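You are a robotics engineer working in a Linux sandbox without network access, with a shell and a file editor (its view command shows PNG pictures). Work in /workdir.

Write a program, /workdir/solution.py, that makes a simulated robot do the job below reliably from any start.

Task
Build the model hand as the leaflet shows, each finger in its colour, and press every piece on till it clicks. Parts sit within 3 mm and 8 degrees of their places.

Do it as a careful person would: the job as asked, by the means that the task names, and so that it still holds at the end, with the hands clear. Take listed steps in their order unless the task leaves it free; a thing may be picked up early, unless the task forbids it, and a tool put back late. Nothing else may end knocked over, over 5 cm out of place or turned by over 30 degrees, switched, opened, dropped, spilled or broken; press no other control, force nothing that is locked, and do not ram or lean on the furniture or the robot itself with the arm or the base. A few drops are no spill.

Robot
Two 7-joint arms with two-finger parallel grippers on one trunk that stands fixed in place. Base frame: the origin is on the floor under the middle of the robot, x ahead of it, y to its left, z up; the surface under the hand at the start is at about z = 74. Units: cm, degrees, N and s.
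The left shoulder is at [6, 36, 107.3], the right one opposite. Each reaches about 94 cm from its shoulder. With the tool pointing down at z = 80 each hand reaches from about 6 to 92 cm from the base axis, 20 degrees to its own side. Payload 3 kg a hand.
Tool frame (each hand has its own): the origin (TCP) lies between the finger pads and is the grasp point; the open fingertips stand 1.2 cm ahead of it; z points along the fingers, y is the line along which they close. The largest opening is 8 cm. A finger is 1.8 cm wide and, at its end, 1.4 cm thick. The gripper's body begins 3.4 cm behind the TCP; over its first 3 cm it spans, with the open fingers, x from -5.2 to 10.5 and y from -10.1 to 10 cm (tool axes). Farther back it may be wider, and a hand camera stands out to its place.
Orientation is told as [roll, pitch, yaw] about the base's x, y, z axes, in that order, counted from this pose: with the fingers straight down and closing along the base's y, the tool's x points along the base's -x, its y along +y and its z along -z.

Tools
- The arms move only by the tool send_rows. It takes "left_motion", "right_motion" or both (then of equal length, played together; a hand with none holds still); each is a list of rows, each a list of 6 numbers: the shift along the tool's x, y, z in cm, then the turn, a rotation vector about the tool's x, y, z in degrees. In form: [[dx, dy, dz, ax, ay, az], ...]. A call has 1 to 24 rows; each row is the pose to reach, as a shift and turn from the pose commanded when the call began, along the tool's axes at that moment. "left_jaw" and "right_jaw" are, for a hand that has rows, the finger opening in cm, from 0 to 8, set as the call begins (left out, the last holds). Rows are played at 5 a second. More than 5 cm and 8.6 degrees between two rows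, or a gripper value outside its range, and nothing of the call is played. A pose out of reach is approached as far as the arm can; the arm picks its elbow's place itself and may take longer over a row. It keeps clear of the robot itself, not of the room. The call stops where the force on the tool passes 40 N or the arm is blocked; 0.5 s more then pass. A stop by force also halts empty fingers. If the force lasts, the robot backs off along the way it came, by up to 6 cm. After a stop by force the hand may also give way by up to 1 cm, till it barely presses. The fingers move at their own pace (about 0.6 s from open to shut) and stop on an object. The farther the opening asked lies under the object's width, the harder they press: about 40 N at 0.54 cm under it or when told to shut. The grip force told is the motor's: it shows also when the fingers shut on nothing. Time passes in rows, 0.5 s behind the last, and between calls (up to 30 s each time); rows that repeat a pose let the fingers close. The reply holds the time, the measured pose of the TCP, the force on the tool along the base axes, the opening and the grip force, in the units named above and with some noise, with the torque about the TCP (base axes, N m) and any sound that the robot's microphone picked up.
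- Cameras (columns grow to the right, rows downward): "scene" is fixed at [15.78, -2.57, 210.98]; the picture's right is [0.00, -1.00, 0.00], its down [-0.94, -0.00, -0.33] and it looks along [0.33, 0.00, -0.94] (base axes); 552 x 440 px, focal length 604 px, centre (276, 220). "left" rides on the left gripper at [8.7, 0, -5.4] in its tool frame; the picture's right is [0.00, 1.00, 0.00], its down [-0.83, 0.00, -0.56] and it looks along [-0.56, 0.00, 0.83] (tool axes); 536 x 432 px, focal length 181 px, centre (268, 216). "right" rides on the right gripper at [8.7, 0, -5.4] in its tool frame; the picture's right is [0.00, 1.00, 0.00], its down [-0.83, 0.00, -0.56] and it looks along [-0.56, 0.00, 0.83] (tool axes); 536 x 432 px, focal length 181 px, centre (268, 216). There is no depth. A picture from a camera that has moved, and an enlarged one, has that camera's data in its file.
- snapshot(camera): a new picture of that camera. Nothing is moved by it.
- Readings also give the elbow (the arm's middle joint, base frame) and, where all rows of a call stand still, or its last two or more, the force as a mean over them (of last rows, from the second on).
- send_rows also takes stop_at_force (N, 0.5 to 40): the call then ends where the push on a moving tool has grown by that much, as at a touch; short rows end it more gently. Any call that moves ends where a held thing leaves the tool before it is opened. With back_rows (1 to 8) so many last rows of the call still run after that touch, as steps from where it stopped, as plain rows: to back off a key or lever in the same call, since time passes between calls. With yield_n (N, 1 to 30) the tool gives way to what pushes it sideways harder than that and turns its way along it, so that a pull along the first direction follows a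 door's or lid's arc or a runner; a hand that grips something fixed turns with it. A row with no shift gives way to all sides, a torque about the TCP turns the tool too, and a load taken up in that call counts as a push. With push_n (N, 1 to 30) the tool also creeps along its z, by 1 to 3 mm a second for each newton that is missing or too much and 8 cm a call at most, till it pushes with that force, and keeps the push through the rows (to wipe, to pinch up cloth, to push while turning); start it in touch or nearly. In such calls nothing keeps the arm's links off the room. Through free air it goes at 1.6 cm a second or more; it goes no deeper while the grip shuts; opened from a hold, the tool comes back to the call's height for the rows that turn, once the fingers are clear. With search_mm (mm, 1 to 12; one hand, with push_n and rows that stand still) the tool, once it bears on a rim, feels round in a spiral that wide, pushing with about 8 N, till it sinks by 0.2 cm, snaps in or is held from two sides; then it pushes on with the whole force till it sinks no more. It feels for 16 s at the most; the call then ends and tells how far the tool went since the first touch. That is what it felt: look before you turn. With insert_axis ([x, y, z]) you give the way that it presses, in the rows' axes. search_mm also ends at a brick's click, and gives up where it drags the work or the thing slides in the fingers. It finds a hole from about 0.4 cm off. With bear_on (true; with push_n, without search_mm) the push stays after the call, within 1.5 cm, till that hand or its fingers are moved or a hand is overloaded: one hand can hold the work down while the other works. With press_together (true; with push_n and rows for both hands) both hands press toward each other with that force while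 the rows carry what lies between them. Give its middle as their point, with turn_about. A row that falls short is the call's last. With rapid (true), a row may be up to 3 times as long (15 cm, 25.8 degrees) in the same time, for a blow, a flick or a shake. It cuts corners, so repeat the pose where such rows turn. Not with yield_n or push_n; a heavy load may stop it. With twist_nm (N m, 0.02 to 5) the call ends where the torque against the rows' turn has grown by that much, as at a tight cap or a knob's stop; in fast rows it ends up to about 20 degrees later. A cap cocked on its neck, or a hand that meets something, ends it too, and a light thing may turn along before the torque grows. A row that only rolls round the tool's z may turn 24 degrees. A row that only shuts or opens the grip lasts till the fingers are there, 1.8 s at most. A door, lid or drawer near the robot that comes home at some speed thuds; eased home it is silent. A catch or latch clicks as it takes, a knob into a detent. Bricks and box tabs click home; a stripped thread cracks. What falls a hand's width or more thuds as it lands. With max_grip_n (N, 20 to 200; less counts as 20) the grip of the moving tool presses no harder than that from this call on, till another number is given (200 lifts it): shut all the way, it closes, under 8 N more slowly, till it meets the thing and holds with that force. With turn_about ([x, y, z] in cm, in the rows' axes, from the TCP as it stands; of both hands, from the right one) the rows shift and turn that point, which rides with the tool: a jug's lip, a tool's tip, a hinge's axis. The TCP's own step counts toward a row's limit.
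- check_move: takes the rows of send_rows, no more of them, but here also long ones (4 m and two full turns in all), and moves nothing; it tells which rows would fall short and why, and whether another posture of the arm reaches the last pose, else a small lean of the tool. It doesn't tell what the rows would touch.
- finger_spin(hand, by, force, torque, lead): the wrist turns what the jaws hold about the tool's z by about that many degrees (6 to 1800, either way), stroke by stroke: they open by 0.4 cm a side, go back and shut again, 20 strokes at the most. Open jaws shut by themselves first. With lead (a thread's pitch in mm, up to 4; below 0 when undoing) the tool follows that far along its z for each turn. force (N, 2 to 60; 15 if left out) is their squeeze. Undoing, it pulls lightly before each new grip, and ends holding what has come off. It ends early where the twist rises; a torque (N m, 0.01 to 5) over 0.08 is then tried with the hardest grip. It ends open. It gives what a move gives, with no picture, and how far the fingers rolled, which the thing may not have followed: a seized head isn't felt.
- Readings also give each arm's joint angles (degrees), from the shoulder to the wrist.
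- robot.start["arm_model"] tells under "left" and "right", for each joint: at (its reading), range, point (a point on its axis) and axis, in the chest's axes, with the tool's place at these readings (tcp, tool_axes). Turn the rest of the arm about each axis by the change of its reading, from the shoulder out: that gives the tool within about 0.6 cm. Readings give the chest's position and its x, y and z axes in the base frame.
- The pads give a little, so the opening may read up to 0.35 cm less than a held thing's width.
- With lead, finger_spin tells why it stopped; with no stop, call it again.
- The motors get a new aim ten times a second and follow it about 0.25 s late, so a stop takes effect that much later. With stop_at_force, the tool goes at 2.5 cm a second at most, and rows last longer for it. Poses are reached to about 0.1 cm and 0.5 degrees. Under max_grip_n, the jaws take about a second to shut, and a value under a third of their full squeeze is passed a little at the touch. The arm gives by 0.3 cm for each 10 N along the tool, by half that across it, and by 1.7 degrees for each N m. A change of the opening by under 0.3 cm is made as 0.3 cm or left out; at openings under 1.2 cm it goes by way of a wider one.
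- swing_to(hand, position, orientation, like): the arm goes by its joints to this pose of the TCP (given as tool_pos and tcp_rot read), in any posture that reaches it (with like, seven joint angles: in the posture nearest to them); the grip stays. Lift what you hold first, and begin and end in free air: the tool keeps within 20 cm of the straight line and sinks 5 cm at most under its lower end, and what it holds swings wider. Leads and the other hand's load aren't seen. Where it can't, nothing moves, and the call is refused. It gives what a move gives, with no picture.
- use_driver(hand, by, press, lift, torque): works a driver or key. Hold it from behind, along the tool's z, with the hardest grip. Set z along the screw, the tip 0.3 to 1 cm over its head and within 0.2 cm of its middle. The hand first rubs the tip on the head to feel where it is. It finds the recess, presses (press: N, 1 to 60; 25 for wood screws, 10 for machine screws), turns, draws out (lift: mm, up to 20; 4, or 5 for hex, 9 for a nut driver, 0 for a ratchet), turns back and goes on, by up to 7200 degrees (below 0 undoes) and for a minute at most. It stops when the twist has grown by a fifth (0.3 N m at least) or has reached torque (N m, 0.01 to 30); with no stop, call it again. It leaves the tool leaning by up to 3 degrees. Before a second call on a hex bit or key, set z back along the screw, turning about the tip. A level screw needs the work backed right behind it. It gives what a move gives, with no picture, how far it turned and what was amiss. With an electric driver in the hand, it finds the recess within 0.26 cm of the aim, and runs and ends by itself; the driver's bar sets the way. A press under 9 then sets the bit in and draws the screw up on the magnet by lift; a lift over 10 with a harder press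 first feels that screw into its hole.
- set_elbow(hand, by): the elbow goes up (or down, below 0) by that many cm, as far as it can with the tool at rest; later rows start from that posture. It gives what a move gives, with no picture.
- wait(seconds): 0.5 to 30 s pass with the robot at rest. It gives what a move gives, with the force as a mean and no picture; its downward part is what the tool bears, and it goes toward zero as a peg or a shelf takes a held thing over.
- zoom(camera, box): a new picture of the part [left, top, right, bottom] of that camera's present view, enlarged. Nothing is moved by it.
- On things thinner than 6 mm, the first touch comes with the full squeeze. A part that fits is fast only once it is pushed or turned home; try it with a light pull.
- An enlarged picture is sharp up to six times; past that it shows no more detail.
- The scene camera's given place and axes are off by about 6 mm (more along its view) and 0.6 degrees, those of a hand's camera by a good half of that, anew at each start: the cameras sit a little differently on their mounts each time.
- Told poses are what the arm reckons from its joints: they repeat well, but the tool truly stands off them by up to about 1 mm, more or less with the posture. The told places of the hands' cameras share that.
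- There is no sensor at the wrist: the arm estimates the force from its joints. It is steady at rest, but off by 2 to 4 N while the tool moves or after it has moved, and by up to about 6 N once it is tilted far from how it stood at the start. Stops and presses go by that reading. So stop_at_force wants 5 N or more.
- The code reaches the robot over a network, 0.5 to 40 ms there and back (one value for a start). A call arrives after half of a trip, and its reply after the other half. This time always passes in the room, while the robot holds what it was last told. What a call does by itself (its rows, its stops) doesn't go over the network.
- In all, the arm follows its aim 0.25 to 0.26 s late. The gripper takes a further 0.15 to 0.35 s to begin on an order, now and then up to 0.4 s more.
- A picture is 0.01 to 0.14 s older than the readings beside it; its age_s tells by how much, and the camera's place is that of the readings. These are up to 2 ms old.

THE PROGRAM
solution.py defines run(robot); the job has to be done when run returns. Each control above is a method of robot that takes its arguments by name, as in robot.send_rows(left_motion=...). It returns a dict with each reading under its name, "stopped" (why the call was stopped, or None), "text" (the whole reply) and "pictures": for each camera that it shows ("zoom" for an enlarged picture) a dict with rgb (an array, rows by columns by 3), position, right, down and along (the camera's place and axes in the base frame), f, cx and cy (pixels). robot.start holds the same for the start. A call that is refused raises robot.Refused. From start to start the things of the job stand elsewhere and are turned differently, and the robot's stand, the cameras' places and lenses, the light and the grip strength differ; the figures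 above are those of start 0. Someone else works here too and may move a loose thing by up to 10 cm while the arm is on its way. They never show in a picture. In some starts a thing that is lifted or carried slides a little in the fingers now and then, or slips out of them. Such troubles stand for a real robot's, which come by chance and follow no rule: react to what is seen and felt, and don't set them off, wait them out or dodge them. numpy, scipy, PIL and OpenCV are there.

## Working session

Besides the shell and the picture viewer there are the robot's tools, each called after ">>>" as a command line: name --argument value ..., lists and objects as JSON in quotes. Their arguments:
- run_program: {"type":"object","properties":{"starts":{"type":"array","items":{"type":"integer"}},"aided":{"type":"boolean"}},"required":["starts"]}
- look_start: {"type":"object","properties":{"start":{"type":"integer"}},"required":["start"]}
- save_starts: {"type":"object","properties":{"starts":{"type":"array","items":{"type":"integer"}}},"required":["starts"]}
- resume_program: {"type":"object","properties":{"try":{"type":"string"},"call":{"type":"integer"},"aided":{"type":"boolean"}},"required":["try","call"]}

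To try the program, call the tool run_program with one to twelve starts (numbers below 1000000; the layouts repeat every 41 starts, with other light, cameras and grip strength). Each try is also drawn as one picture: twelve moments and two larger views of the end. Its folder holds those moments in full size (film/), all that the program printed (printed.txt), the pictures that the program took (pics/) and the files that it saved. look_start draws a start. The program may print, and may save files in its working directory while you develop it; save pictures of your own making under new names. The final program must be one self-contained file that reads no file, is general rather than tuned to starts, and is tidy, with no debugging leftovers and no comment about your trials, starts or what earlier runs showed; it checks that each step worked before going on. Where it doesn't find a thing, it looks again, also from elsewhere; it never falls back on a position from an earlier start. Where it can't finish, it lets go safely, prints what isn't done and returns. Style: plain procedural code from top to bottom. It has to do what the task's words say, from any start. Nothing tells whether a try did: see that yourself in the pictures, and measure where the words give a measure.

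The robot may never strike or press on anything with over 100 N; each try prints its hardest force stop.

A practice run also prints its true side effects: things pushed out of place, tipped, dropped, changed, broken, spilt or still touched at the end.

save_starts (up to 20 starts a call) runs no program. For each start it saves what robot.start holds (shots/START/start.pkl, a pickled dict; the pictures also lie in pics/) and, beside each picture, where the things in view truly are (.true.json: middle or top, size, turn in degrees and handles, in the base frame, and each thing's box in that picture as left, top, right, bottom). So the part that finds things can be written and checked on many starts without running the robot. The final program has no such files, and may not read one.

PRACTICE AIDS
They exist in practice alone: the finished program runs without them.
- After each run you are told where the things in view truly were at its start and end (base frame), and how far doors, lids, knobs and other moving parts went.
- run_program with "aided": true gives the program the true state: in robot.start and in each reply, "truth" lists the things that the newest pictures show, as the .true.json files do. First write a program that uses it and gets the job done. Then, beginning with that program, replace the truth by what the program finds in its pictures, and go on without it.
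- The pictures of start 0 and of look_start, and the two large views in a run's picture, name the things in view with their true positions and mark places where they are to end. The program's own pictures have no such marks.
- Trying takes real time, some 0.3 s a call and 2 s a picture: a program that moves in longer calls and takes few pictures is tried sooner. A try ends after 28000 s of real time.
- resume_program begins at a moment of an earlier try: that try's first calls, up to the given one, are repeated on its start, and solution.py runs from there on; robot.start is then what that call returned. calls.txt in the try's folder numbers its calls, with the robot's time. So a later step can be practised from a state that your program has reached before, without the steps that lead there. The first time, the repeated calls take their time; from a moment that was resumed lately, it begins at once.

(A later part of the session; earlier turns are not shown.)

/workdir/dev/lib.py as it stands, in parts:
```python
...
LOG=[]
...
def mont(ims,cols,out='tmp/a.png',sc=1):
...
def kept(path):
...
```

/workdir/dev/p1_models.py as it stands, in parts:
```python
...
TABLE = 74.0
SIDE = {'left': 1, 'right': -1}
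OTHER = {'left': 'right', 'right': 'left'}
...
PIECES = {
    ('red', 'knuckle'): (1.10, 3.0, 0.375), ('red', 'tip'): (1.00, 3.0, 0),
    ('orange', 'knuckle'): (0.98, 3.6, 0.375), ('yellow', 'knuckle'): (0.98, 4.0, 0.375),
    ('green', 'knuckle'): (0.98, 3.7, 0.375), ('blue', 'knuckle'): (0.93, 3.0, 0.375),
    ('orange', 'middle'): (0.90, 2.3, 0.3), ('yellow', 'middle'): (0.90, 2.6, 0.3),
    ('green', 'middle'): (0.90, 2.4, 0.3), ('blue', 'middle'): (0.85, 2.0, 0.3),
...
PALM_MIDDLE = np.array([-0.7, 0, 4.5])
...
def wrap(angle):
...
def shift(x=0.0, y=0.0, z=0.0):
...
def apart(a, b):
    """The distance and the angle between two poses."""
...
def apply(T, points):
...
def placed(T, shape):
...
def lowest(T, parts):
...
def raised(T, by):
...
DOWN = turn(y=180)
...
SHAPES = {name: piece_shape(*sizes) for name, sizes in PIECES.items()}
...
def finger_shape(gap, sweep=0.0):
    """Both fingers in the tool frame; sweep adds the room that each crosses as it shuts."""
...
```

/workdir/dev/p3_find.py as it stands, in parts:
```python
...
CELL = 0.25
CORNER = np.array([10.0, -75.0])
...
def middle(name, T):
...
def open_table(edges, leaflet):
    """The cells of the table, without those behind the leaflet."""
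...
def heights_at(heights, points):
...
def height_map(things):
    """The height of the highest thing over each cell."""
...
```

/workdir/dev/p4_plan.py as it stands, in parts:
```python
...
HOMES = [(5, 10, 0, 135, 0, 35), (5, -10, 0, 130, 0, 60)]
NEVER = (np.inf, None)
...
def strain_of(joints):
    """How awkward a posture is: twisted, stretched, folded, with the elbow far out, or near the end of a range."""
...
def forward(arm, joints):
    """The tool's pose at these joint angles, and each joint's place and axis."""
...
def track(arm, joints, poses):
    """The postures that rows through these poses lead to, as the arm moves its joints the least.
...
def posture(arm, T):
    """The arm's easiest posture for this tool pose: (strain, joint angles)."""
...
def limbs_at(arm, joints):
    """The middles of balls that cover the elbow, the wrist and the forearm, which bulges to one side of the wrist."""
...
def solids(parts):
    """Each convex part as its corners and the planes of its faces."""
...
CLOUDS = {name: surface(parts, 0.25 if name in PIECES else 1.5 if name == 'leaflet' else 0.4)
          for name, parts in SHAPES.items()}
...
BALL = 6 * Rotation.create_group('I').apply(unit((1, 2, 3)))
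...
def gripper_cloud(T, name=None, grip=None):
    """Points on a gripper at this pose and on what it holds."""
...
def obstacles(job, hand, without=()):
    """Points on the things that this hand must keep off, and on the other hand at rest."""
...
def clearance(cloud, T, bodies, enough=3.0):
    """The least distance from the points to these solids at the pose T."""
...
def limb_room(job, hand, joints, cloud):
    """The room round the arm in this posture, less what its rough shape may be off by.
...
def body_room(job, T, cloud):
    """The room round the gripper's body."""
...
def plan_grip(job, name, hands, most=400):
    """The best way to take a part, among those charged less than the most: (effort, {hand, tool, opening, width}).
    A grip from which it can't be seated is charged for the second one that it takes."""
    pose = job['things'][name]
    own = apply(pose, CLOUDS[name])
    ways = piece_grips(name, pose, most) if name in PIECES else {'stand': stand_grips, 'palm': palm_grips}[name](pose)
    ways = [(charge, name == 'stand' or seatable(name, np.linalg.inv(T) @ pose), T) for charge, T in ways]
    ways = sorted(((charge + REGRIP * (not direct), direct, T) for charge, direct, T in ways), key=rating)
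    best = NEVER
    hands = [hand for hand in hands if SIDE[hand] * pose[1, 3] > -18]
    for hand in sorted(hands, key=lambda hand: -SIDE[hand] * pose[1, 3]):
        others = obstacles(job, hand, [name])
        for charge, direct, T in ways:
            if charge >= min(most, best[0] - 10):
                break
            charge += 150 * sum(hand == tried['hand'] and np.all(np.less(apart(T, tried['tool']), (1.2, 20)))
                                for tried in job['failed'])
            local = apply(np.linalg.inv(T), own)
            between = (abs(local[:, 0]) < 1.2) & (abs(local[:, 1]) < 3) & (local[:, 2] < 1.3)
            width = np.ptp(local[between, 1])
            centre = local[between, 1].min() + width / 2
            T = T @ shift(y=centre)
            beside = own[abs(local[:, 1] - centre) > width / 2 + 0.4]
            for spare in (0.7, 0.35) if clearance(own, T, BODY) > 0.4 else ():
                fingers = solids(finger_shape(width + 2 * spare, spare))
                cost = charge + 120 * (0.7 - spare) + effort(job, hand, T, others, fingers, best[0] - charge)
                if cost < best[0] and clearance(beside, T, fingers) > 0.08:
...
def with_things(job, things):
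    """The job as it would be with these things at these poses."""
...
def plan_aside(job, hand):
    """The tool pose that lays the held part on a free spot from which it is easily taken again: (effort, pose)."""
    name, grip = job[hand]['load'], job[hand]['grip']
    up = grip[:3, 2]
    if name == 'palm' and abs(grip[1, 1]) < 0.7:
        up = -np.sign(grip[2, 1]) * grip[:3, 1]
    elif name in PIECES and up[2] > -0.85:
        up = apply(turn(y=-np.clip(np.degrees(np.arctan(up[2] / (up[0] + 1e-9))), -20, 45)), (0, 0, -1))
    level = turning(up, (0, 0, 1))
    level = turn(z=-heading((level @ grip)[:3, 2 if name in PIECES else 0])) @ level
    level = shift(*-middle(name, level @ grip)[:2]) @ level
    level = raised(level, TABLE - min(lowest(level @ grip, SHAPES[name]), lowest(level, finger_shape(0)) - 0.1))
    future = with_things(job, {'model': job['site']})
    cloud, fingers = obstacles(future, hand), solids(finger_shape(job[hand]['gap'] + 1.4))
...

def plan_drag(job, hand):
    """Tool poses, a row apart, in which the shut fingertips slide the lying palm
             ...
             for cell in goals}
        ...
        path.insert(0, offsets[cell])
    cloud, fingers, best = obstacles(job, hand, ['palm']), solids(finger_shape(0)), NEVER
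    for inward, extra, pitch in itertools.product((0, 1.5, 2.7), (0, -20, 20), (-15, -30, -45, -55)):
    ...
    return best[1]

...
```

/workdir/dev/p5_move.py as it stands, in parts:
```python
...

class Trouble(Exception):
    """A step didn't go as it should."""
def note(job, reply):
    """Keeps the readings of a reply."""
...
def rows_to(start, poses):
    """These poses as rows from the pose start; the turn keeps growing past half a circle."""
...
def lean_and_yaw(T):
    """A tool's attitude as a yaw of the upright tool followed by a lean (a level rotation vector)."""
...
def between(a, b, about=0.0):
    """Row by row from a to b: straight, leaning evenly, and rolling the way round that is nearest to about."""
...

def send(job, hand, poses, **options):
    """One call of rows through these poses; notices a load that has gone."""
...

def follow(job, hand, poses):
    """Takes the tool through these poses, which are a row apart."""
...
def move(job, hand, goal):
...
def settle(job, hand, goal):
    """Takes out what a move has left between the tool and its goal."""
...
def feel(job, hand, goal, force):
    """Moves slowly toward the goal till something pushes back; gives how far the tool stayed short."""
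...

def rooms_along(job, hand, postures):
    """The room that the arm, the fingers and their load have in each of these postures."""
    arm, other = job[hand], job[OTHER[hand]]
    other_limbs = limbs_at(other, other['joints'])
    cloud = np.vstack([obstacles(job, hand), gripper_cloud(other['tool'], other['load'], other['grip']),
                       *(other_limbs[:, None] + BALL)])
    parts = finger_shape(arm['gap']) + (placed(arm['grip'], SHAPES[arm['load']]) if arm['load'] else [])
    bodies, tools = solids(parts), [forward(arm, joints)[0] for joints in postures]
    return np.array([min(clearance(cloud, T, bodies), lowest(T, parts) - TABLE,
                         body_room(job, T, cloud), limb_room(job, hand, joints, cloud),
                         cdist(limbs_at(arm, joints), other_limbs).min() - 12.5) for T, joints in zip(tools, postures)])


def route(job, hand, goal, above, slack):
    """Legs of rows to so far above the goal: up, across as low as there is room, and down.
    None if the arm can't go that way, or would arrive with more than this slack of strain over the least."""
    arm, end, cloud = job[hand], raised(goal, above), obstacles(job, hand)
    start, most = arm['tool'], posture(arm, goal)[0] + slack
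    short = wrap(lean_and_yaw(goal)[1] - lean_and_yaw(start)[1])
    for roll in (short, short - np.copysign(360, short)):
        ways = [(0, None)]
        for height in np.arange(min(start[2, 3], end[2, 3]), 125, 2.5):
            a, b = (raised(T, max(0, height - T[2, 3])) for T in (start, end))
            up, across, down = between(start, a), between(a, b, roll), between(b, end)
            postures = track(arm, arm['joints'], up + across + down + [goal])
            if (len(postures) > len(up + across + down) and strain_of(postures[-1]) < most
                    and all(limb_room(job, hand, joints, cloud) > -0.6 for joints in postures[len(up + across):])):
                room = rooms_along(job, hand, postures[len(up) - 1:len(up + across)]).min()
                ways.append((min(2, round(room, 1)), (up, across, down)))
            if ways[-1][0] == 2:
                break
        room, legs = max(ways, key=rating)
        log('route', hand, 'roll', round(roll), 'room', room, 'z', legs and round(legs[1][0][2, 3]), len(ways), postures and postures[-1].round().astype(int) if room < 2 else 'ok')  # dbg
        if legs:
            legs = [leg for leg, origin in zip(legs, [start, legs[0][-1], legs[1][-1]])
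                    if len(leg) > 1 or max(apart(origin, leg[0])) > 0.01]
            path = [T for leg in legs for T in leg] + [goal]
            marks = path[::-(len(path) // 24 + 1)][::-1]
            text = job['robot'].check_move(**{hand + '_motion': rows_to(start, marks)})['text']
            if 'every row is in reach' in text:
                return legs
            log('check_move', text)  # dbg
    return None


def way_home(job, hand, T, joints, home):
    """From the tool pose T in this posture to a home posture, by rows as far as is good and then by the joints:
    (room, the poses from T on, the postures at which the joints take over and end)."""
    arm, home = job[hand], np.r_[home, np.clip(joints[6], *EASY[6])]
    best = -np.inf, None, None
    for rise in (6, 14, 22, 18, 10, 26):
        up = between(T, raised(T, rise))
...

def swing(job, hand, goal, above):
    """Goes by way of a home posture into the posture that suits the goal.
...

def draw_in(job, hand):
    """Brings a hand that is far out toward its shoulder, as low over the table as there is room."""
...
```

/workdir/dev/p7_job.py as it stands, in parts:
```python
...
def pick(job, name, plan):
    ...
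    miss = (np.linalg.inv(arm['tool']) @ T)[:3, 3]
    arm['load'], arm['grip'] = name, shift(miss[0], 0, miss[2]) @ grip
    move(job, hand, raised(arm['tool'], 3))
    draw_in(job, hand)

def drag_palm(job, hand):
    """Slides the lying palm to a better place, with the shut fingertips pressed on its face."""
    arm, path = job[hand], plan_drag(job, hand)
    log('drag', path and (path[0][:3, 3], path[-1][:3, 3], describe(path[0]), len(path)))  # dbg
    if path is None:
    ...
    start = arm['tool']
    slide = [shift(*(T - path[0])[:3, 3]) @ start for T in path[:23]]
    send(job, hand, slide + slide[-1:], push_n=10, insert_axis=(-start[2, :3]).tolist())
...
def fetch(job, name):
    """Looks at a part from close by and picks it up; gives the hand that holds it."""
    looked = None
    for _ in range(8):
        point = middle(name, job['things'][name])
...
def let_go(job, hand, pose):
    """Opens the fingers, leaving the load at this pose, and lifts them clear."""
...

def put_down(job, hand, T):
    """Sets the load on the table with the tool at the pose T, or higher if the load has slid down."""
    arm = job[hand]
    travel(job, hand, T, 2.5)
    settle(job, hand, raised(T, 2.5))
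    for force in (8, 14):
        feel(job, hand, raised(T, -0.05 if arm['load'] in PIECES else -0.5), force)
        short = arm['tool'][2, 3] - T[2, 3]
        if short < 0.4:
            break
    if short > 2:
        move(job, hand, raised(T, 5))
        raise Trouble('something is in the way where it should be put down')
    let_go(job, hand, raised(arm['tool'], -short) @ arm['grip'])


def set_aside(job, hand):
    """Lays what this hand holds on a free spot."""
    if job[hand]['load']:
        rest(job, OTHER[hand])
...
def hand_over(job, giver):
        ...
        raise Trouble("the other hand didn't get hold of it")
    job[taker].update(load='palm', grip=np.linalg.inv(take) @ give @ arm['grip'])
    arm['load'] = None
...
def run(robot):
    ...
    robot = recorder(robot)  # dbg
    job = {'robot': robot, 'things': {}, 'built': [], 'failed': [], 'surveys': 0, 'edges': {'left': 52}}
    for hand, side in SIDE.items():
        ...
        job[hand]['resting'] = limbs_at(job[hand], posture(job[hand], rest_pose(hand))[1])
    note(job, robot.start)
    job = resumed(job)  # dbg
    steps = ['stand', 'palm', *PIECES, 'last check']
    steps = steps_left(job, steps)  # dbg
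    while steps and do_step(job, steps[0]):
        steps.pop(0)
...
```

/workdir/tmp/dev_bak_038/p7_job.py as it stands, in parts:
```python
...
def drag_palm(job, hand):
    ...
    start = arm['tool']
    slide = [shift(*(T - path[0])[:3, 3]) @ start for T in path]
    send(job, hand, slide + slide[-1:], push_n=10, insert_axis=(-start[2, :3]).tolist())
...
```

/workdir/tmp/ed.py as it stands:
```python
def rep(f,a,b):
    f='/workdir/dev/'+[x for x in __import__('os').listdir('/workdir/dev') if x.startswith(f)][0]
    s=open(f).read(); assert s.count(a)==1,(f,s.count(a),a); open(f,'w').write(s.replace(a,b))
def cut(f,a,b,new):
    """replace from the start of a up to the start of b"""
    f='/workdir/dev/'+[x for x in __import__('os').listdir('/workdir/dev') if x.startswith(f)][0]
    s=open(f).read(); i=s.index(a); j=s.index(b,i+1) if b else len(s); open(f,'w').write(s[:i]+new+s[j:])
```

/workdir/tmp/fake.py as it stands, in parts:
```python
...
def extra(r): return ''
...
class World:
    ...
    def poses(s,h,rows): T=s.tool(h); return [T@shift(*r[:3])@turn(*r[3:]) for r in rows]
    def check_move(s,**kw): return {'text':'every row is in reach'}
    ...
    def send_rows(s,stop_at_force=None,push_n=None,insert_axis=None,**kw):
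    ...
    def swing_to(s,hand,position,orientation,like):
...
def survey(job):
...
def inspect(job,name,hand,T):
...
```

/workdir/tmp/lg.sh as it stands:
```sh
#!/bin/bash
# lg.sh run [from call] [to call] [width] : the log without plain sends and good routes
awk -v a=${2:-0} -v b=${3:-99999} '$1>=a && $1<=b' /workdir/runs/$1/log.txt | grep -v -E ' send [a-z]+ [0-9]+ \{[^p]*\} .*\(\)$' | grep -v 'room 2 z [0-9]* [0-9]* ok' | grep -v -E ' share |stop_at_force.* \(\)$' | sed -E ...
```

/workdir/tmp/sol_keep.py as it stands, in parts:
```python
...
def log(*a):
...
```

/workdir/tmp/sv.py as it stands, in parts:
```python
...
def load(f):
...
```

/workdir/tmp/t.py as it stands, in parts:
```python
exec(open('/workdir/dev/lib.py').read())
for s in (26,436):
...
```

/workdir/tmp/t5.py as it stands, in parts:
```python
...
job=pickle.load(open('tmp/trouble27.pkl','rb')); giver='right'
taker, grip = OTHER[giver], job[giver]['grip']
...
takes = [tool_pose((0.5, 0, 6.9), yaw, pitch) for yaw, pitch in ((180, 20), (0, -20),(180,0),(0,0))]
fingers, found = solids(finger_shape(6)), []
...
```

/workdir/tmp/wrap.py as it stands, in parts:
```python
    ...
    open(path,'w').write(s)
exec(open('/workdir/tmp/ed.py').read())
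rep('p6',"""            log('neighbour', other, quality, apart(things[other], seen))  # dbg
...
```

```bash
cd /workdir; cp -r dev tmp/dev_bak_044; cat > tmp/e1.py <<'E'
exec(open('/workdir/tmp/ed.py').read())
# --- C: denser sampling, tiers
cut('p5','def rooms_along','def route','''def rooms_along(job, hand, postures):
    """The room that the arm, the fingers and their load have in each of these postures and on the way to it."""
    arm, other = job[hand], job[OTHER[hand]]
    other_limbs = limbs_at(other, other['joints'])
    cloud = np.vstack([obstacles(job, hand), gripper_cloud(other['tool'], other['load'], other['grip']),
                       *(other_limbs[:, None] + BALL)])
    parts = finger_shape(arm['gap'])
    if arm['load']:
        parts += [np.vstack([part, part + (0, 0, arm['sag'])]) for part in placed(arm['grip'], SHAPES[arm['load']])]
    bodies = solids(parts)

    def room(joints):
        T = forward(arm, joints)[0]
        return min(clearance(cloud, T, bodies), lowest(T, parts) - TABLE, body_room(job, T, cloud),
                   limb_room(job, hand, joints, cloud), cdist(limbs_at(arm, joints), other_limbs).min() - 12.5)

    rooms = np.array([room(joints) for joints in postures])
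    for k in np.flatnonzero(np.minimum(rooms[:-1], rooms[1:]) < 2.5) if rooms.min() > -1 else ():
        rooms[k + 1] = min(rooms[k + 1], *map(room, np.linspace(postures[k], postures[k + 1], 4)[1:3]))
    return rooms


''')
cut('p5','def route','def way_home','''def route(job, hand, goal, above, slack):
    """By rows to so far above the goal: up, across as low as there is room, and down. Gives (room, legs).
    The arm may arrive with this slack of strain over the least."""
    arm, end, cloud = job[hand], raised(goal, above), obstacles(job, hand)
    start, most = arm['tool'], posture(arm, goal)[0] + slack
    short = wrap(lean_and_yaw(goal)[1] - lean_and_yaw(start)[1])
    best = NO_WAY
    for roll in (short, short - np.copysign(360, short)):
        way = best
        for height in np.arange(min(start[2, 3], end[2, 3]), 125, 2.5):
            a, b = (raised(T, max(0, height - T[2, 3])) for T in (start, end))
            up, across, down = between(start, a), between(a, b, roll), between(b, end)
            postures = track(arm, arm['joints'], up + across + down + [goal])
            if (len(postures) > len(up + across + down) and strain_of(postures[-1]) < most
                    and all(limb_room(job, hand, joints, cloud) > -0.6 for joints in postures[len(up + across):])):
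                room = rooms_along(job, hand, postures[len(up) - 1:len(up + across)]).min()
                legs = [leg for leg, origin in ((up, start), (across, a), (down, b))
                        if len(leg) > 1 or max(apart(origin, leg[0])) > 0.01]
                way = max(way, (min(2, round(room, 1)), legs), key=rating)
            if way[0] == 2:
                break
        log('route', hand, 'roll', round(roll), 'room', way[0], 'z', round(height), 1, postures and postures[-1].round().astype(int) if way[0] < 2 else 'ok')  # dbg
        if way is not best:
            path = [T for leg in way[1] for T in leg] + [goal]
            marks = path[::-(len(path) // 24 + 1)][::-1]
            text = job['robot'].check_move(**{hand + '_motion': rows_to(start, marks)})['text']
            best = way if 'every row is in reach' in text else best
            if best is not way: log('check_move', text)  # dbg
        if best[0] >= AMPLE:
            break
    return best


''')
cut('p5','def swing(','def draw_in','''def detour(job, hand, goal, above):
    """By way of a home posture into the posture that suits the goal. Gives (room, legs)."""
    arm, descent = job[hand], between(goal, raised(goal, above))
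    joints = posture(arm, goal)[1]
    arrival = [] if joints is None else track(arm, joints, descent)
    best = NO_WAY
    for home in HOMES:
        if len(arrival) == len(descent) and best[0] < 1.5:
            room, leaving, first = way_home(job, hand, arm['tool'], arm['joints'], home)
            more, coming, last = way_home(job, hand, descent[-1], arrival[-1], home)
            best = max(best, (min(room, more), [leaving, first[1], *last[::-1], coming[::-1]]), key=rating)
    log('detour', hand, best[0])  # dbg
    return best


def swing(job, hand, joints):
    """Takes the arm into this posture by its joints."""
    T = forward(job[hand], joints)[0]
    attitude = Rotation.from_matrix((T @ DOWN)[:3, :3]).as_euler('xyz', degrees=True)
    reply = job['robot'].swing_to(hand=hand, position=T[:3, 3].tolist(), orientation=attitude.tolist(),
                                  like=joints.tolist())
    log('swung', joints.round().astype(int), np.array(reply[hand + '_joint angles']).round().astype(int), extra(reply))  # dbg
    check_load(job, hand, note(job, reply))


def travel(job, hand, goal, above=0.0):
    """Takes the tool clear of everything to so far above the goal; where rows won't do, the arm changes its posture.
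    A leg of the way is a list of tool poses or a posture."""
    best = route(job, hand, goal, above, 80 if job[hand]['load'] else 50)
    if best[0] < AMPLE:
        best = max(best, detour(job, hand, goal, above), key=rating)
    if best[0] < AMPLE:
        best = max(best, route(job, hand, goal, above, np.inf), key=rating)
    if best is NO_WAY:
        raise Trouble(f'no way there for the {hand} hand')
    if best[0] < AMPLE or len(best[1]) > 3: log('swing' if len(best[1]) > 3 else 'tight', hand, best[0], goal[:3, 3], [leg.round().astype(int) for leg in best[1] if not isinstance(leg, list)])  # dbg
    for leg in best[1]:
        (follow if isinstance(leg, list) else swing)(job, hand, leg)


''')
rep('p5','''class Trouble(Exception):''','''# The room (cm) that a way should leave, and the least that it may.
AMPLE = 1.0
NO_WAY = (-0.3, None)


class Trouble(Exception):''')
cut('p5','def send(','def follow','''def check_load(job, hand, reply):
    """Notices a load that has gone, or that has slid down between the fingers."""
    arm = job[hand]
    if arm['load'] and arm['gap'] < 0.5:
        arm['load'] = None
        raise Trouble('it slipped out of the fingers')
    if arm['load'] and 'left the tool' in reply['text']:
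        arm['sag'] = SAG
        raise Trouble('it slid down in the fingers')


def send(job, hand, poses, **options):
    """One call of rows through these poses."""
    arm = job[hand]
    reply = note(job, job['robot'].send_rows(**{hand + '_motion': rows_to(arm['tool'], poses)}, **options))
    log('send', hand, len(poses), options, arm['tool'][:3, 3], 'off', np.array(apart(arm['tool'], poses[-1])), arm['gap'], np.array(arm['joints']).round().astype(int), extra(reply))  # dbg
    check_load(job, hand, reply)
    return reply


''')
rep('p5','NO_WAY = (-0.3, None)\n','NO_WAY = (-0.3, None)\n# How far (cm) a load may stick out once it has slid in the fingers.\nSAG = 3.0\n')
rep('p5',"    best = -np.inf, None, None\n    for rise","    best = -np.inf, [T], [joints, home]\n    for rise")
# --- B
rep('p7',"    arm['load'], arm['grip'] = name, shift(miss[0], 0, miss[2]) @ grip\n","    arm.update(load=name, grip=shift(miss[0], 0, miss[2]) @ grip, sag=0)\n")
rep('p7',"job[taker].update(load='palm', grip=np.linalg.inv(take) @ give @ arm['grip'])","job[taker].update(load='palm', grip=np.linalg.inv(take) @ give @ arm['grip'], sag=0)")
cut('p7','def put_down','def set_aside','''def put_down(job, hand, T):
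    """Sets the load on the table with the tool at the pose T, or higher if the load has slid down."""
    arm = job[hand]
    above = (2.5 if arm['load'] in PIECES else 4.0) + arm['sag']
    travel(job, hand, T, above)
    settle(job, hand, raised(T, above))
    for force in (8, 14):
        feel(job, hand, raised(T, -0.05 if arm['load'] in PIECES else -0.5), force)
        short = arm['tool'][2, 3] - T[2, 3]
        if short < 0.4:
            break
    if short > 2 and not arm['sag']:
        arm['sag'] = SAG
        move(job, hand, raised(arm['tool'], 3))
        raise Trouble('it meets something before it is down')
    let_go(job, hand, raised(arm['tool'], -short) @ arm['grip'])


''')
# --- A
rep('p7',"'surveys': 0, 'edges': {'left': 52}}","'surveys': 0}")
rep('p7',"    note(job, robot.start)\n","""    note(job, robot.start)
    # Till the table's edges are seen, the room to the left is taken to end just past the left arm's resting place.
    job['edges'] = {'left': max(52, gripper_cloud(job['left']['tool'])[:, 1].max() + 4,
                                limbs_at(job['left'], job['left']['joints'])[:, 1].max() + 10.5)}
""")
E
python tmp/e1.py; grep -n "left the tool" runs/043*/printed.txt runs/043_start439/calls.txt | head; grep -h "stopped" runs/043_start439/calls.txt | head; sed -n 1,5p runs/043_start439/calls.txt | cut -c1-300; cat runs/043_start439/printed.txt
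```

```text
runs/043_start439/printed.txt:1:stand: the right hand didn't get there: stopped in row 4 (right hand): the held thing left the tool; the commanded pose is now the measured one
1 0.1 s check_move
2 3.8 s send_rows
3 4.2 s check_move
4 9.6 s send_rows
5 11.4 s send_rows
stand: the right hand didn't get there: stopped in row 4 (right hand): the held thing left the tool; the commanded pose is now the measured one
stand: the right hand didn't get there: stopped in row 2 (right hand): the force on the tool passed its limit at 40 N (the readings are from after the stop); the commanded pose is now the measured one
stand: something is in the way where it should be put down
stand: something is in the way where it should be put down
stand: something is in the way where it should be put down
stand: something is in the way where it should be put down
stand: something is in the way where it should be put down
right hand: something is in the way where it should be put down
Not done: stand, palm, red knuckle, red tip, orange knuckle, yellow knuckle, green knuckle, blue knuckle, orange middle, yellow middle, green middle, blue middle, orange tip, yellow tip, green tip, blue tip, last check
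```

```bash
cd /workdir; cat > tmp/e2.py <<'E'
exec(open('/workdir/tmp/ed.py').read())
rep('p4',"""    name, grip = job[hand]['load'], job[hand]['grip']
    up = grip[:3, 2]
""","""    name, grip = job[hand]['load'], job[hand]['grip']
    if name == 'stand':
        return 0, job['site'] @ np.linalg.inv(grip)
    up = grip[:3, 2]
""")
rep('p4',"""        others = obstacles(job, hand, [name])
        for charge, direct, T in ways:
            if charge >= min(most, best[0] - 10):
                break
            charge += 150 * sum(hand == tried['hand'] and np.all(np.less(apart(T, tried['tool']), (1.2, 20)))
                                for tried in job['failed'])
""","""        others = obstacles(job, hand, [name])
        across = 3 * max(0, SIDE[hand] * (job['site'] - pose)[1, 3]) if job['built'] else 0
        for charge, direct, T in ways:
            if charge >= min(most, best[0] - across - 10):
                break
            charge += across + 150 * sum(hand == tried['hand'] and np.all(np.less(apart(T, tried['tool']), (1.2, 20)))
                                         for tried in job['failed'])
""")
rep('p4',"    A grip from which it can't be seated is charged for the second one that it takes.\"\"\"","    Reaching across the model is charged, and so is a grip from which the part can't be seated.\"\"\"")
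E
python tmp/e2.py; grep -h "left the tool" runs/*/log.txt | awk '{for(i=1;i<=NF;i++) if($i=="off"){print $0}}' | grep -v " 0.00 \[" | cut -c1-260 | head; for r in 041_start133 041_start150 041_start154 042_start290 042_start292 042_start298 042_start299 042_start303 042_start306 044_start431 044_start439; do echo $r $(( ${r##*start} % 41 )); grep " drag " runs/$r/log.txt | sed -E 's/ +/ /g' | cut -c1-150; done
```

```text
041_start133 10
58 t106 r215 drag ([80.15 1.53 77.89] [80.15 4.53 77.89] (155 -30) 4)
041_start150 27
53 t74 r139 drag ([ 89.55 -26.25 77.89] [ 83.55 -41.25 77.89] (-173 -30) 19)
041_start154 31
53 t104 r233 drag ([ 89.2 -19.84 77.89] [ 83.2 -31.84 77.89] (-169 -30) 13)
042_start290 3
93 t114 r198 drag ([ 76.23 -17.95 78.37] [ 76.23 -14.95 78.37] (-166 -15) 4)
042_start292 5
93 t123 r214 drag ([ 83.56 -50.29 77.79] [ 68.56 -50.29 77.79] (150 -15) 16)
042_start298 11
59 t88 r152 drag ([ 88.42 -28.24 77.89] [ 70.42 -43.24 77.89] (-155 -45) 21)
042_start299 12
57 t81 r145 drag ([ 92.24 -27.58 77.89] [ 77.24 -48.58 77.89] (166 -30) 22)
71 t95 r165 drag ([ 92.26 -28.1 77.88] [ 74.26 -49.1 77.88] (-175 -45) 24)
042_start303 16
55 t95 r196 drag ([ 76.93 -12.7 77.89] [73.93 -9.7 77.89] (178 -30) 4)
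042_start306 19
58 t100 r184 drag ([81.4 -8.52 77.89] [ 69.4 -14.52 77.89] (-180 -30) 13)
044_start431 21
58 t77 r106 drag ([ 90.31 -16.68 77.89] [ 87.31 -13.68 77.89] (-167 -30) 4)
113 t141 r183 drag ([ 87.55 -13.72 77.89] [ 87.55 -16.72 77.89] (175 -30) 4)
127 t155 r198 drag ([ 87.65 -16.57 77.89] [ 87.65 -19.57 77.89] (173 -30) 4)
141 t170 r214 drag ([ 87.72 -19.26 77.89] [ 87.72 -31.26 77.89] (172 -30) 13)
196 t240 r306 drag ([ 87.82 -31.12 77.89] [ 87.82 -28.12 77.89] (-177 -30) 4)
044_start439 29
60 t87 r123 drag ([ 81.32 -12.5 77.79] [ 75.32 -15.5 77.79] (-163 -15) 7)
```

```bash
cd /workdir; for r in 042_start290 042_start299; do echo == $r; n=$(grep -n " drag " runs/$r/log.txt | head -1 | cut -d: -f1); c=$(sed -n ${n}p runs/$r/log.txt | cut -d' ' -f1); bash tmp/lg.sh $r $((c-1)) $((c+70)) 230 | head -24; done; cat runs/043_start438/printed.txt
```

```text
== 042_start290
93 t114 r197 neighbour short board 0.45 (0.08 0.19)
93 t114 r197 inspected palm 0.81 [0.16 1.89] ((palm [75.19 -19.78 75.85] 86 84 err [0.09 -0.08 0.05] 86.00 84))
93 t114 r197 plan palm inf None
93 t114 r198 drag ([76.23 -17.95 78.37] [76.23 -14.95 78.37] (-166 -15) 4)
98 t121 r202 send right 1 {stop_at_force:7} [76.21 -17.9 78.33] off [0.56 0.21] 0.00 [16 49 -2 95 4 21 -182] ( touch1
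99 t122 r204 send right 5 {push_n:10 insert_axis:(-0.26 0.00 0.97)} [76.43 -14.89 78.22] off [0.25 0.54] 0.00 [19 50 -2 92 2 22 -179] ()
100 t124 r205 plan palm 272.53 (right (61 0) 3.82)
107 t131 r212 neighbour short board 0.28 (0.76 1.47)
107 t131 r212 inspected palm 0.84 [0.23 3.97] ((palm [75.32 -16.96 75.81] 90 84 err [0.02 -0.16 0.11] 90.00 85))
107 t131 r212 plan palm 284.79 (right (65 0) 3.80)
112 t138 r216 picked palm 0.02 2.28 2.40
114 t140 r219 handover 39 ([43.85 -7.99 102.39] ([19.08 1.17 0. ] -54.59) ([-44.94 59.09 0. ] -33.09))
124 t158 r239 taken 2.45
126 t161 r241 route right roll 165 room 0 z None 1 [89 -53 -71 127 -50 81 -70]
126 t161 r241 route right roll -195 room 0 z None 1 [56 -26 -26 120 3 77 113]
126 t161 r241 swing right 1.50 (16 9 ([50 14 -44 135 17 36 73] [5 10 0 135 0 35 85] [5 10 0 135 0 35 -107] [7 10 -2 135 1 35 -107]))
128 t167 r248 swung [5 10 0 135 0 35 85] [6 10 0 135 0 35 84] [0.09 0.25]
129 t172 r253 swung [5 10 0 135 0 35 -107] [4 10 1 135 -1 35 -106] [0.13 0.3 ]
130 t173 r254 swung [7 10 -2 135 1 35 -107] [4 10 1 135 -1 35 -106] [0.13 0.37]
131 t176 r256 seat palm 77.71 (0 -20)
134 t179 r263 sight 0.75 [-0. 0.07 0.02] [0. 0. 0.] ((stand [39.13 0.09 77.82] 0 0 err [0.13 0.09 0.02] 0.00 0))
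139 t184 r269 sight 0.87 [-0.11 0.03 -0.07] [0.02 -0. -0.01] ((stand [39.03 0.12 77.73] 0 0 err [0.03 0.12 -0.07] 0.00 0))
139 t184 r269 grip palm 0.70 1 [-0.07 -0. -0.27] [0.03 -2.78 -0.04] ((palm [37.39 0.08 89.06] 0 3 err [0.09 0.18 -0.04] 0.00 3))
141 t188 r274 send left 12 {stop_at_force:12} [39.76 0.08 86.92] off [0.72 0.29] 2.38 [52 18 -10 125 22 56 27] ( touch12
== 042_start299
57 t81 r143 neighbour rack 0.57 (0.15 0.78)
57 t81 r143 inspected palm 0.81 [0.12 6.86] ((palm [92.84 -26.01 75.2 ] -125 90 err [-0.06 -0.11 -0.3 ] -125.00 86))
57 t81 r143 plan palm inf None
57 t81 r145 drag ([92.24 -27.58 77.89] [77.24 -48.58 77.89] (166 -30) 22)
62 t88 r152 send right 1 {stop_at_force:7} [92.29 -27.52 78.26] off [0.97 0.09] 0.00 [9 77 -4 46 -14 30 -147] ( touch1
63 t89 r154 send right 23 {push_n:10 insert_axis:(-0.50 0.00 0.87)} [92.34 -28.59 77.92] off [24.98 0.55] 0.00 [8 78 -4 46 -14 29 -147] (stops so far: 1, the hardest at 40 N stopped in row 4 (right hand): the force on the tool pas
64 t90 r156 send right 3 {} [92.41 -28.53 81.82] off [0.14 0.1 ] 0.00 [8 71 -4 52 -14 30 -147] (stops so far: 1, the hardest at 40 N)
64 t90 r156 plan palm inf None
66 t92 r158 send right 6 {} [82.01 -33.04 89.31] off [0.12 0.4 ] 0.00 [-8 41 10 100 -21 6 -168] (stops so far: 1, the hardest at 40 N)
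67 t94 r159 send right 1 {right_jaw:8.00} [81.99 -33.05 89.32] off [0.02 0.4 ] 8.00 [-9 41 10 100 -21 6 -168] (stops so far: 1, the hardest at 40 N)
70 t95 r162 send right 3 {} [81.64 -28.03 86.19] off [0.04 0.17] 8.00 [0 44 4 99 -22 4 -161] (stops so far: 1, the hardest at 40 N)
71 t95 r163 neighbour rack 0.54 (0.04 0.01)
71 t95 r163 inspected palm 0.79 [0.6 0.52] ((palm [93.27 -26.56 75.2 ] -126 90 err [-0.13 -0.16 -0. ] -126.00 90))
71 t95 r164 plan palm inf None
71 t95 r165 drag ([92.26 -28.1 77.88] [74.26 -49.1 77.88] (-175 -45) 24)
72 t98 r168 send right 1 {right_jaw:0.00} [81.63 -28.01 86.2 ] off [0.02 0. ] 0.00 [0 44 4 99 -22 4 -161] (stops so far: 1, the hardest at 40 N)
74 t99 r170 send right 4 {} [92.27 -28.14 82.23] off [0.16 0.26] 0.00 [1 69 4 64 -19 2 -166] (stops so far: 1, the hardest at 40 N)
75 t100 r171 send right 2 {} [92.29 -28.02 79.99] off [0.13 0.24] 0.00 [1 72 4 61 -19 2 -166] (stops so far: 1, the hardest at 40 N)
76 t102 r173 send right 1 {stop_at_force:7} [92.27 -28.12 77.9 ] off [0.62 0.24] 0.00 [1 76 4 58 -19 1 -166] (stops so far: 1, the hardest at 40 N touch1
77 t107 r185 send right 24 {push_n:10 insert_axis:(-0.71 0.00 0.71)} [75.52 -48.98 77.86] off [0.29 0.74] 0.00 [-24 54 5 105 -37 -25 -168] (stops so far: 1, the hardest at 40 N)
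78 t108 r186 send right 3 {} [75.33 -49.16 81.22] off [0.69 0.63] 0.00 [-26 49 7 108 -40 -23 -166] (stops so far: 1, the hardest at 40 N)
78 t108 r186 plan palm 215.96 (right (79 -20) 3.79)
80 t113 r191 send right 23 {} [76.85 -42.86 89.61] off [0.04 0.23] 0.00 [11 43 -16 83 -10 59 -75] (stops so far: 1, the hardest at 40 N)
81 t115 r192 send right 1 {right_jaw:8.00} [76.85 -42.87 89.61] off [0.01 0.1 ] 8.00 [11 43 -16 83 -10 59 -75] (stops so far: 1, the hardest at 40 N)
palm: it slipped out of the fingers
blue middle: it slipped out of the fingers
The model hand is built.
```

```bash
cd /workdir; cat > tmp/e3.py <<'E'
exec(open('/workdir/tmp/ed.py').read())
cut('p4','def plan_drag',"    cloud, fingers, best = obstacles(job, hand, ['palm'])",'''def plan_slide(job, hand, centre):
    """Offsets, a step apart, that take the lying palm round the other things to where it can be gripped.
    If it starts close to something, they end once it is clear of that."""
    pose, shoulder = job['things']['palm'], job[hand]['shoulder']
    rest_of = {name: T for name, T in job['things'].items() if name != 'palm'}
    heights = np.where(open_table(job['edges'], rest_of['leaflet']), np.minimum(height_map(rest_of) - TABLE, 3), 3)
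    offsets = np.dstack([*np.mgrid[-22:23, -22:23], np.zeros((45, 45))])
    points = offsets[:, :, None] + apply(pose, CLOUDS['palm'][::4])
    close = heights_at(ndimage.binary_dilation(heights > 0.2, iterations=5), points).mean(2)
    reach, thumb_reach = (np.linalg.norm((offsets + point - shoulder)[..., :2], axis=2)
                          for point in (centre, apply(pose, (-7, 0, 3))))
    toll = 1 + 200 * close + 2000 * heights_at(heights, points).mean(2) + 99 * (reach > max(82, reach[22, 22] + 0.5))
    costs = np.where(offsets.any(2), np.inf, 0)
    for _ in range(40):
        costs = np.minimum(costs, ndimage.minimum_filter(costs, 3) + toll)
    charges = np.where((offsets % 3).any(2) | (costs == 0), np.inf, costs + 4 * np.maximum(0, thumb_reach - 72))
    best = NEVER
    for cell in sorted(np.ndindex(45, 45), key=charges.__getitem__):
        if charges[cell] + 50 < best[0]:
            grip = plan_grip(with_things(job, {'palm': shift(*offsets[cell]) @ pose}), 'palm', [hand])[0]
            best = min(best, (charges[cell] + min(1600, grip) / 4, cell), key=rating)
    path = [best[1]]
    while costs[path[0]]:
        steps = np.linalg.norm(offsets - offsets[path[0]], axis=2)
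        path.insert(0, np.unravel_index(np.where(steps < 1.5, costs + steps / 100, np.inf).argmin(), costs.shape))
    clear = [k for k, cell in enumerate(path) if close[cell] == 0]
    count = clear[0] + 3 if clear and close[path[0]] > 0.02 else 23
    log('slide', best[0], offsets[best[1]], len(path), count, [round(toll[c]) for c in path])  # dbg
    return [offsets[cell] for cell in path[:min(23, count)]]


def plan_drag(job, hand):
    """Tool poses, a row apart, in which the shut fingertips slide the lying palm."""
    pose, shoulder = job['things']['palm'], job[hand]['shoulder']
    centre = apply(pose, PALM_MIDDLE + (0.7, 1.2 * np.sign(pose[2, 1]), 0))
    path = plan_slide(job, hand, centre)
''')
rep('p7',"for T in path[:23]]","for T in path]")
rep('p7',"""            drag_palm(job, hand)
            looked = None
""","""            drag_palm(job, hand)
            survey(job)
            looked = None
""")
rep('p7',"    looked = None\n    for _ in range(8):","    looked = None\n    for _ in range(12):")
E
python tmp/e3.py; cat > tmp/dr.py <<'E'
exec(open('/workdir/dev/lib.py').read())
ims=[]
for r in sys.argv[1:]:
    job=pickle.load(open(f'/workdir/runs/{r}/c01.pkl','rb'))[0]
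    ks=sorted(glob.glob(f'/workdir/runs/{r}/k*_inspect.pkl'))
    ks=[k for k in ks if pickle.load(open(k,'rb'))[1][0]=='palm']
    views,(name,things),truth=kept(ks[0]); job['things']=dict(things)
    close_views=lambda *a: views; keep=lambda *a:0; show=lambda *a:''
    inspect(job,'palm','right',None)
    hm=height_map({n:T for n,T in job['things'].items() if n!='palm'})-TABLE
    im=cv2.applyColorMap(np.clip(hm*60,0,255).astype(np.uint8),cv2.COLORMAP_BONE); im[~open_table(job['edges'],job['things']['leaflet'])]=(60,60,120)
    im=cv2.resize(im,None,fx=2,fy=2,interpolation=cv2.INTER_NEAREST)
    px=lambda p:((p[...,1::-1]-CORNER[::-1])/CELL*2).astype(np.int32)
    c0=middle('palm',job['things']['palm']); t0=time.time(); LOG.clear()
    for it,col in enumerate([(0,255,0),(0,255,255),(255,0,255),(0,0,255)]):
        for part in placed(job['things']['palm'],SHAPES['palm']): cv2.polylines(im,[cv2.convexHull(px(part))],True,col)
        cost,plan=plan_grip(job,'palm',SIDE)
        if cost>500: cost,plan=plan_grip(job,'palm',SIDE,1400)
        if cost<=500: break
        hand='left' if middle('palm',job['things']['palm'])[1]>0 else 'right'
        path=plan_drag(job,hand)
        if path is None: print('NO PATH'); break
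        cv2.polylines(im,[px(np.array([T[:3,3] for T in path]))],False,col,2)
        job['things']['palm']=shift(*(path[-1]-path[0])[:3,3])@job['things']['palm']
    print(r,int(r.split('start')[1])%41,'drags',it,'cost %.0f'%cost,'%.0fs'%(time.time()-t0)); [print('   ',*l) for l in LOG if l[0]=='slide']
    j,i=px(c0); im=cv2.copyMakeBorder(im,300,300,300,300,cv2.BORDER_CONSTANT)[i+300-240:i+300+120,j+300-220:j+300+140]
    im=np.ascontiguousarray(im[::-1,::-1]); cv2.putText(im,r[4:],(5,15),0,0.5,(255,255,255)); ims.append(im)
mont(ims,4)
E
python tmp/dr.py 041_start133 041_start150 041_start154 042_start290 042_start292 042_start298 042_start299 042_start303 042_start306 044_start431 044_start439
```

```text
041_start133 10 drags 1 cost 264 0s
    slide 251.51743508702575 [0. 3. 0.] 4 23 [81, 10, 16, 108]
041_start150 27 drags 2 cost 233 1s
    slide 750.023480543533 [ -6. -15.   0.] 20 6 [122, 119, 104, 100, 100, 100, 100, 11, 7, 6, 3, 1, 1, 1, 1, 1, 1, 1, 2, 11]
    slide 86.00144360602894 [-18. -21.   0.] 28 23 [1, 1, 1, 1, 1, 1, 1, 1, 1, 1, 1, 1, 1, 1, 1, 1, 1, 1, 1, 1, 1, 1, 1, 1, 1, 1, 1, 3]
041_start154 31 drags 1 cost 216 1s
    slide 294.39961990537404 [ -6. -12.   0.] 13 7 [239, 148, 76, 7, 1, 1, 1, 1, 1, 1, 1, 1, 1]
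042_start290 3 drags 0 cost 204 0s
042_start292 5 drags 0 cost 422 0s
042_start298 11 drags 1 cost 215 1s
    slide 76.89245708557345 [-21. -15.   0.] 24 23 [1, 1, 1, 1, 1, 1, 1, 1, 1, 1, 1, 1, 1, 1, 1, 1, 1, 1, 1, 1, 1, 1, 1, 1]
042_start299 12 drags 2 cost 221 1s
    slide 165.58949595054474 [-15. -21.   0.] 22 8 [131, 45, 24, 4, 2, 1, 1, 1, 1, 1, 1, 1, 1, 1, 1, 1, 1, 1, 1, 1, 1, 1]
    slide 75.00334134532562 [-18. -15.   0.] 20 23 [1, 1, 1, 1, 1, 1, 1, 1, 1, 1, 1, 1, 1, 1, 1, 1, 1, 1, 1, 1]
042_start303 16 drags 1 cost 213 1s
    slide 56.33300938074701 [-3.  3.  0.] 4 23 [3, 1, 1, 1]
042_start306 19 drags 1 cost 216 0s
    slide 66.0231195749542 [-12.  -6.   0.] 13 23 [4, 1, 1, 1, 1, 1, 1, 1, 1, 1, 1, 1, 1]
044_start431 21 drags 1 cost 224 0s
    slide 324.41052408198163 [0. 3. 0.] 4 23 [51, 44, 41, 142]
044_start439 29 drags 1 cost 222 1s
    slide 61.58155535177845 [-6. -3.  0.] 7 23 [2, 1, 1, 1, 1, 1, 1]
```

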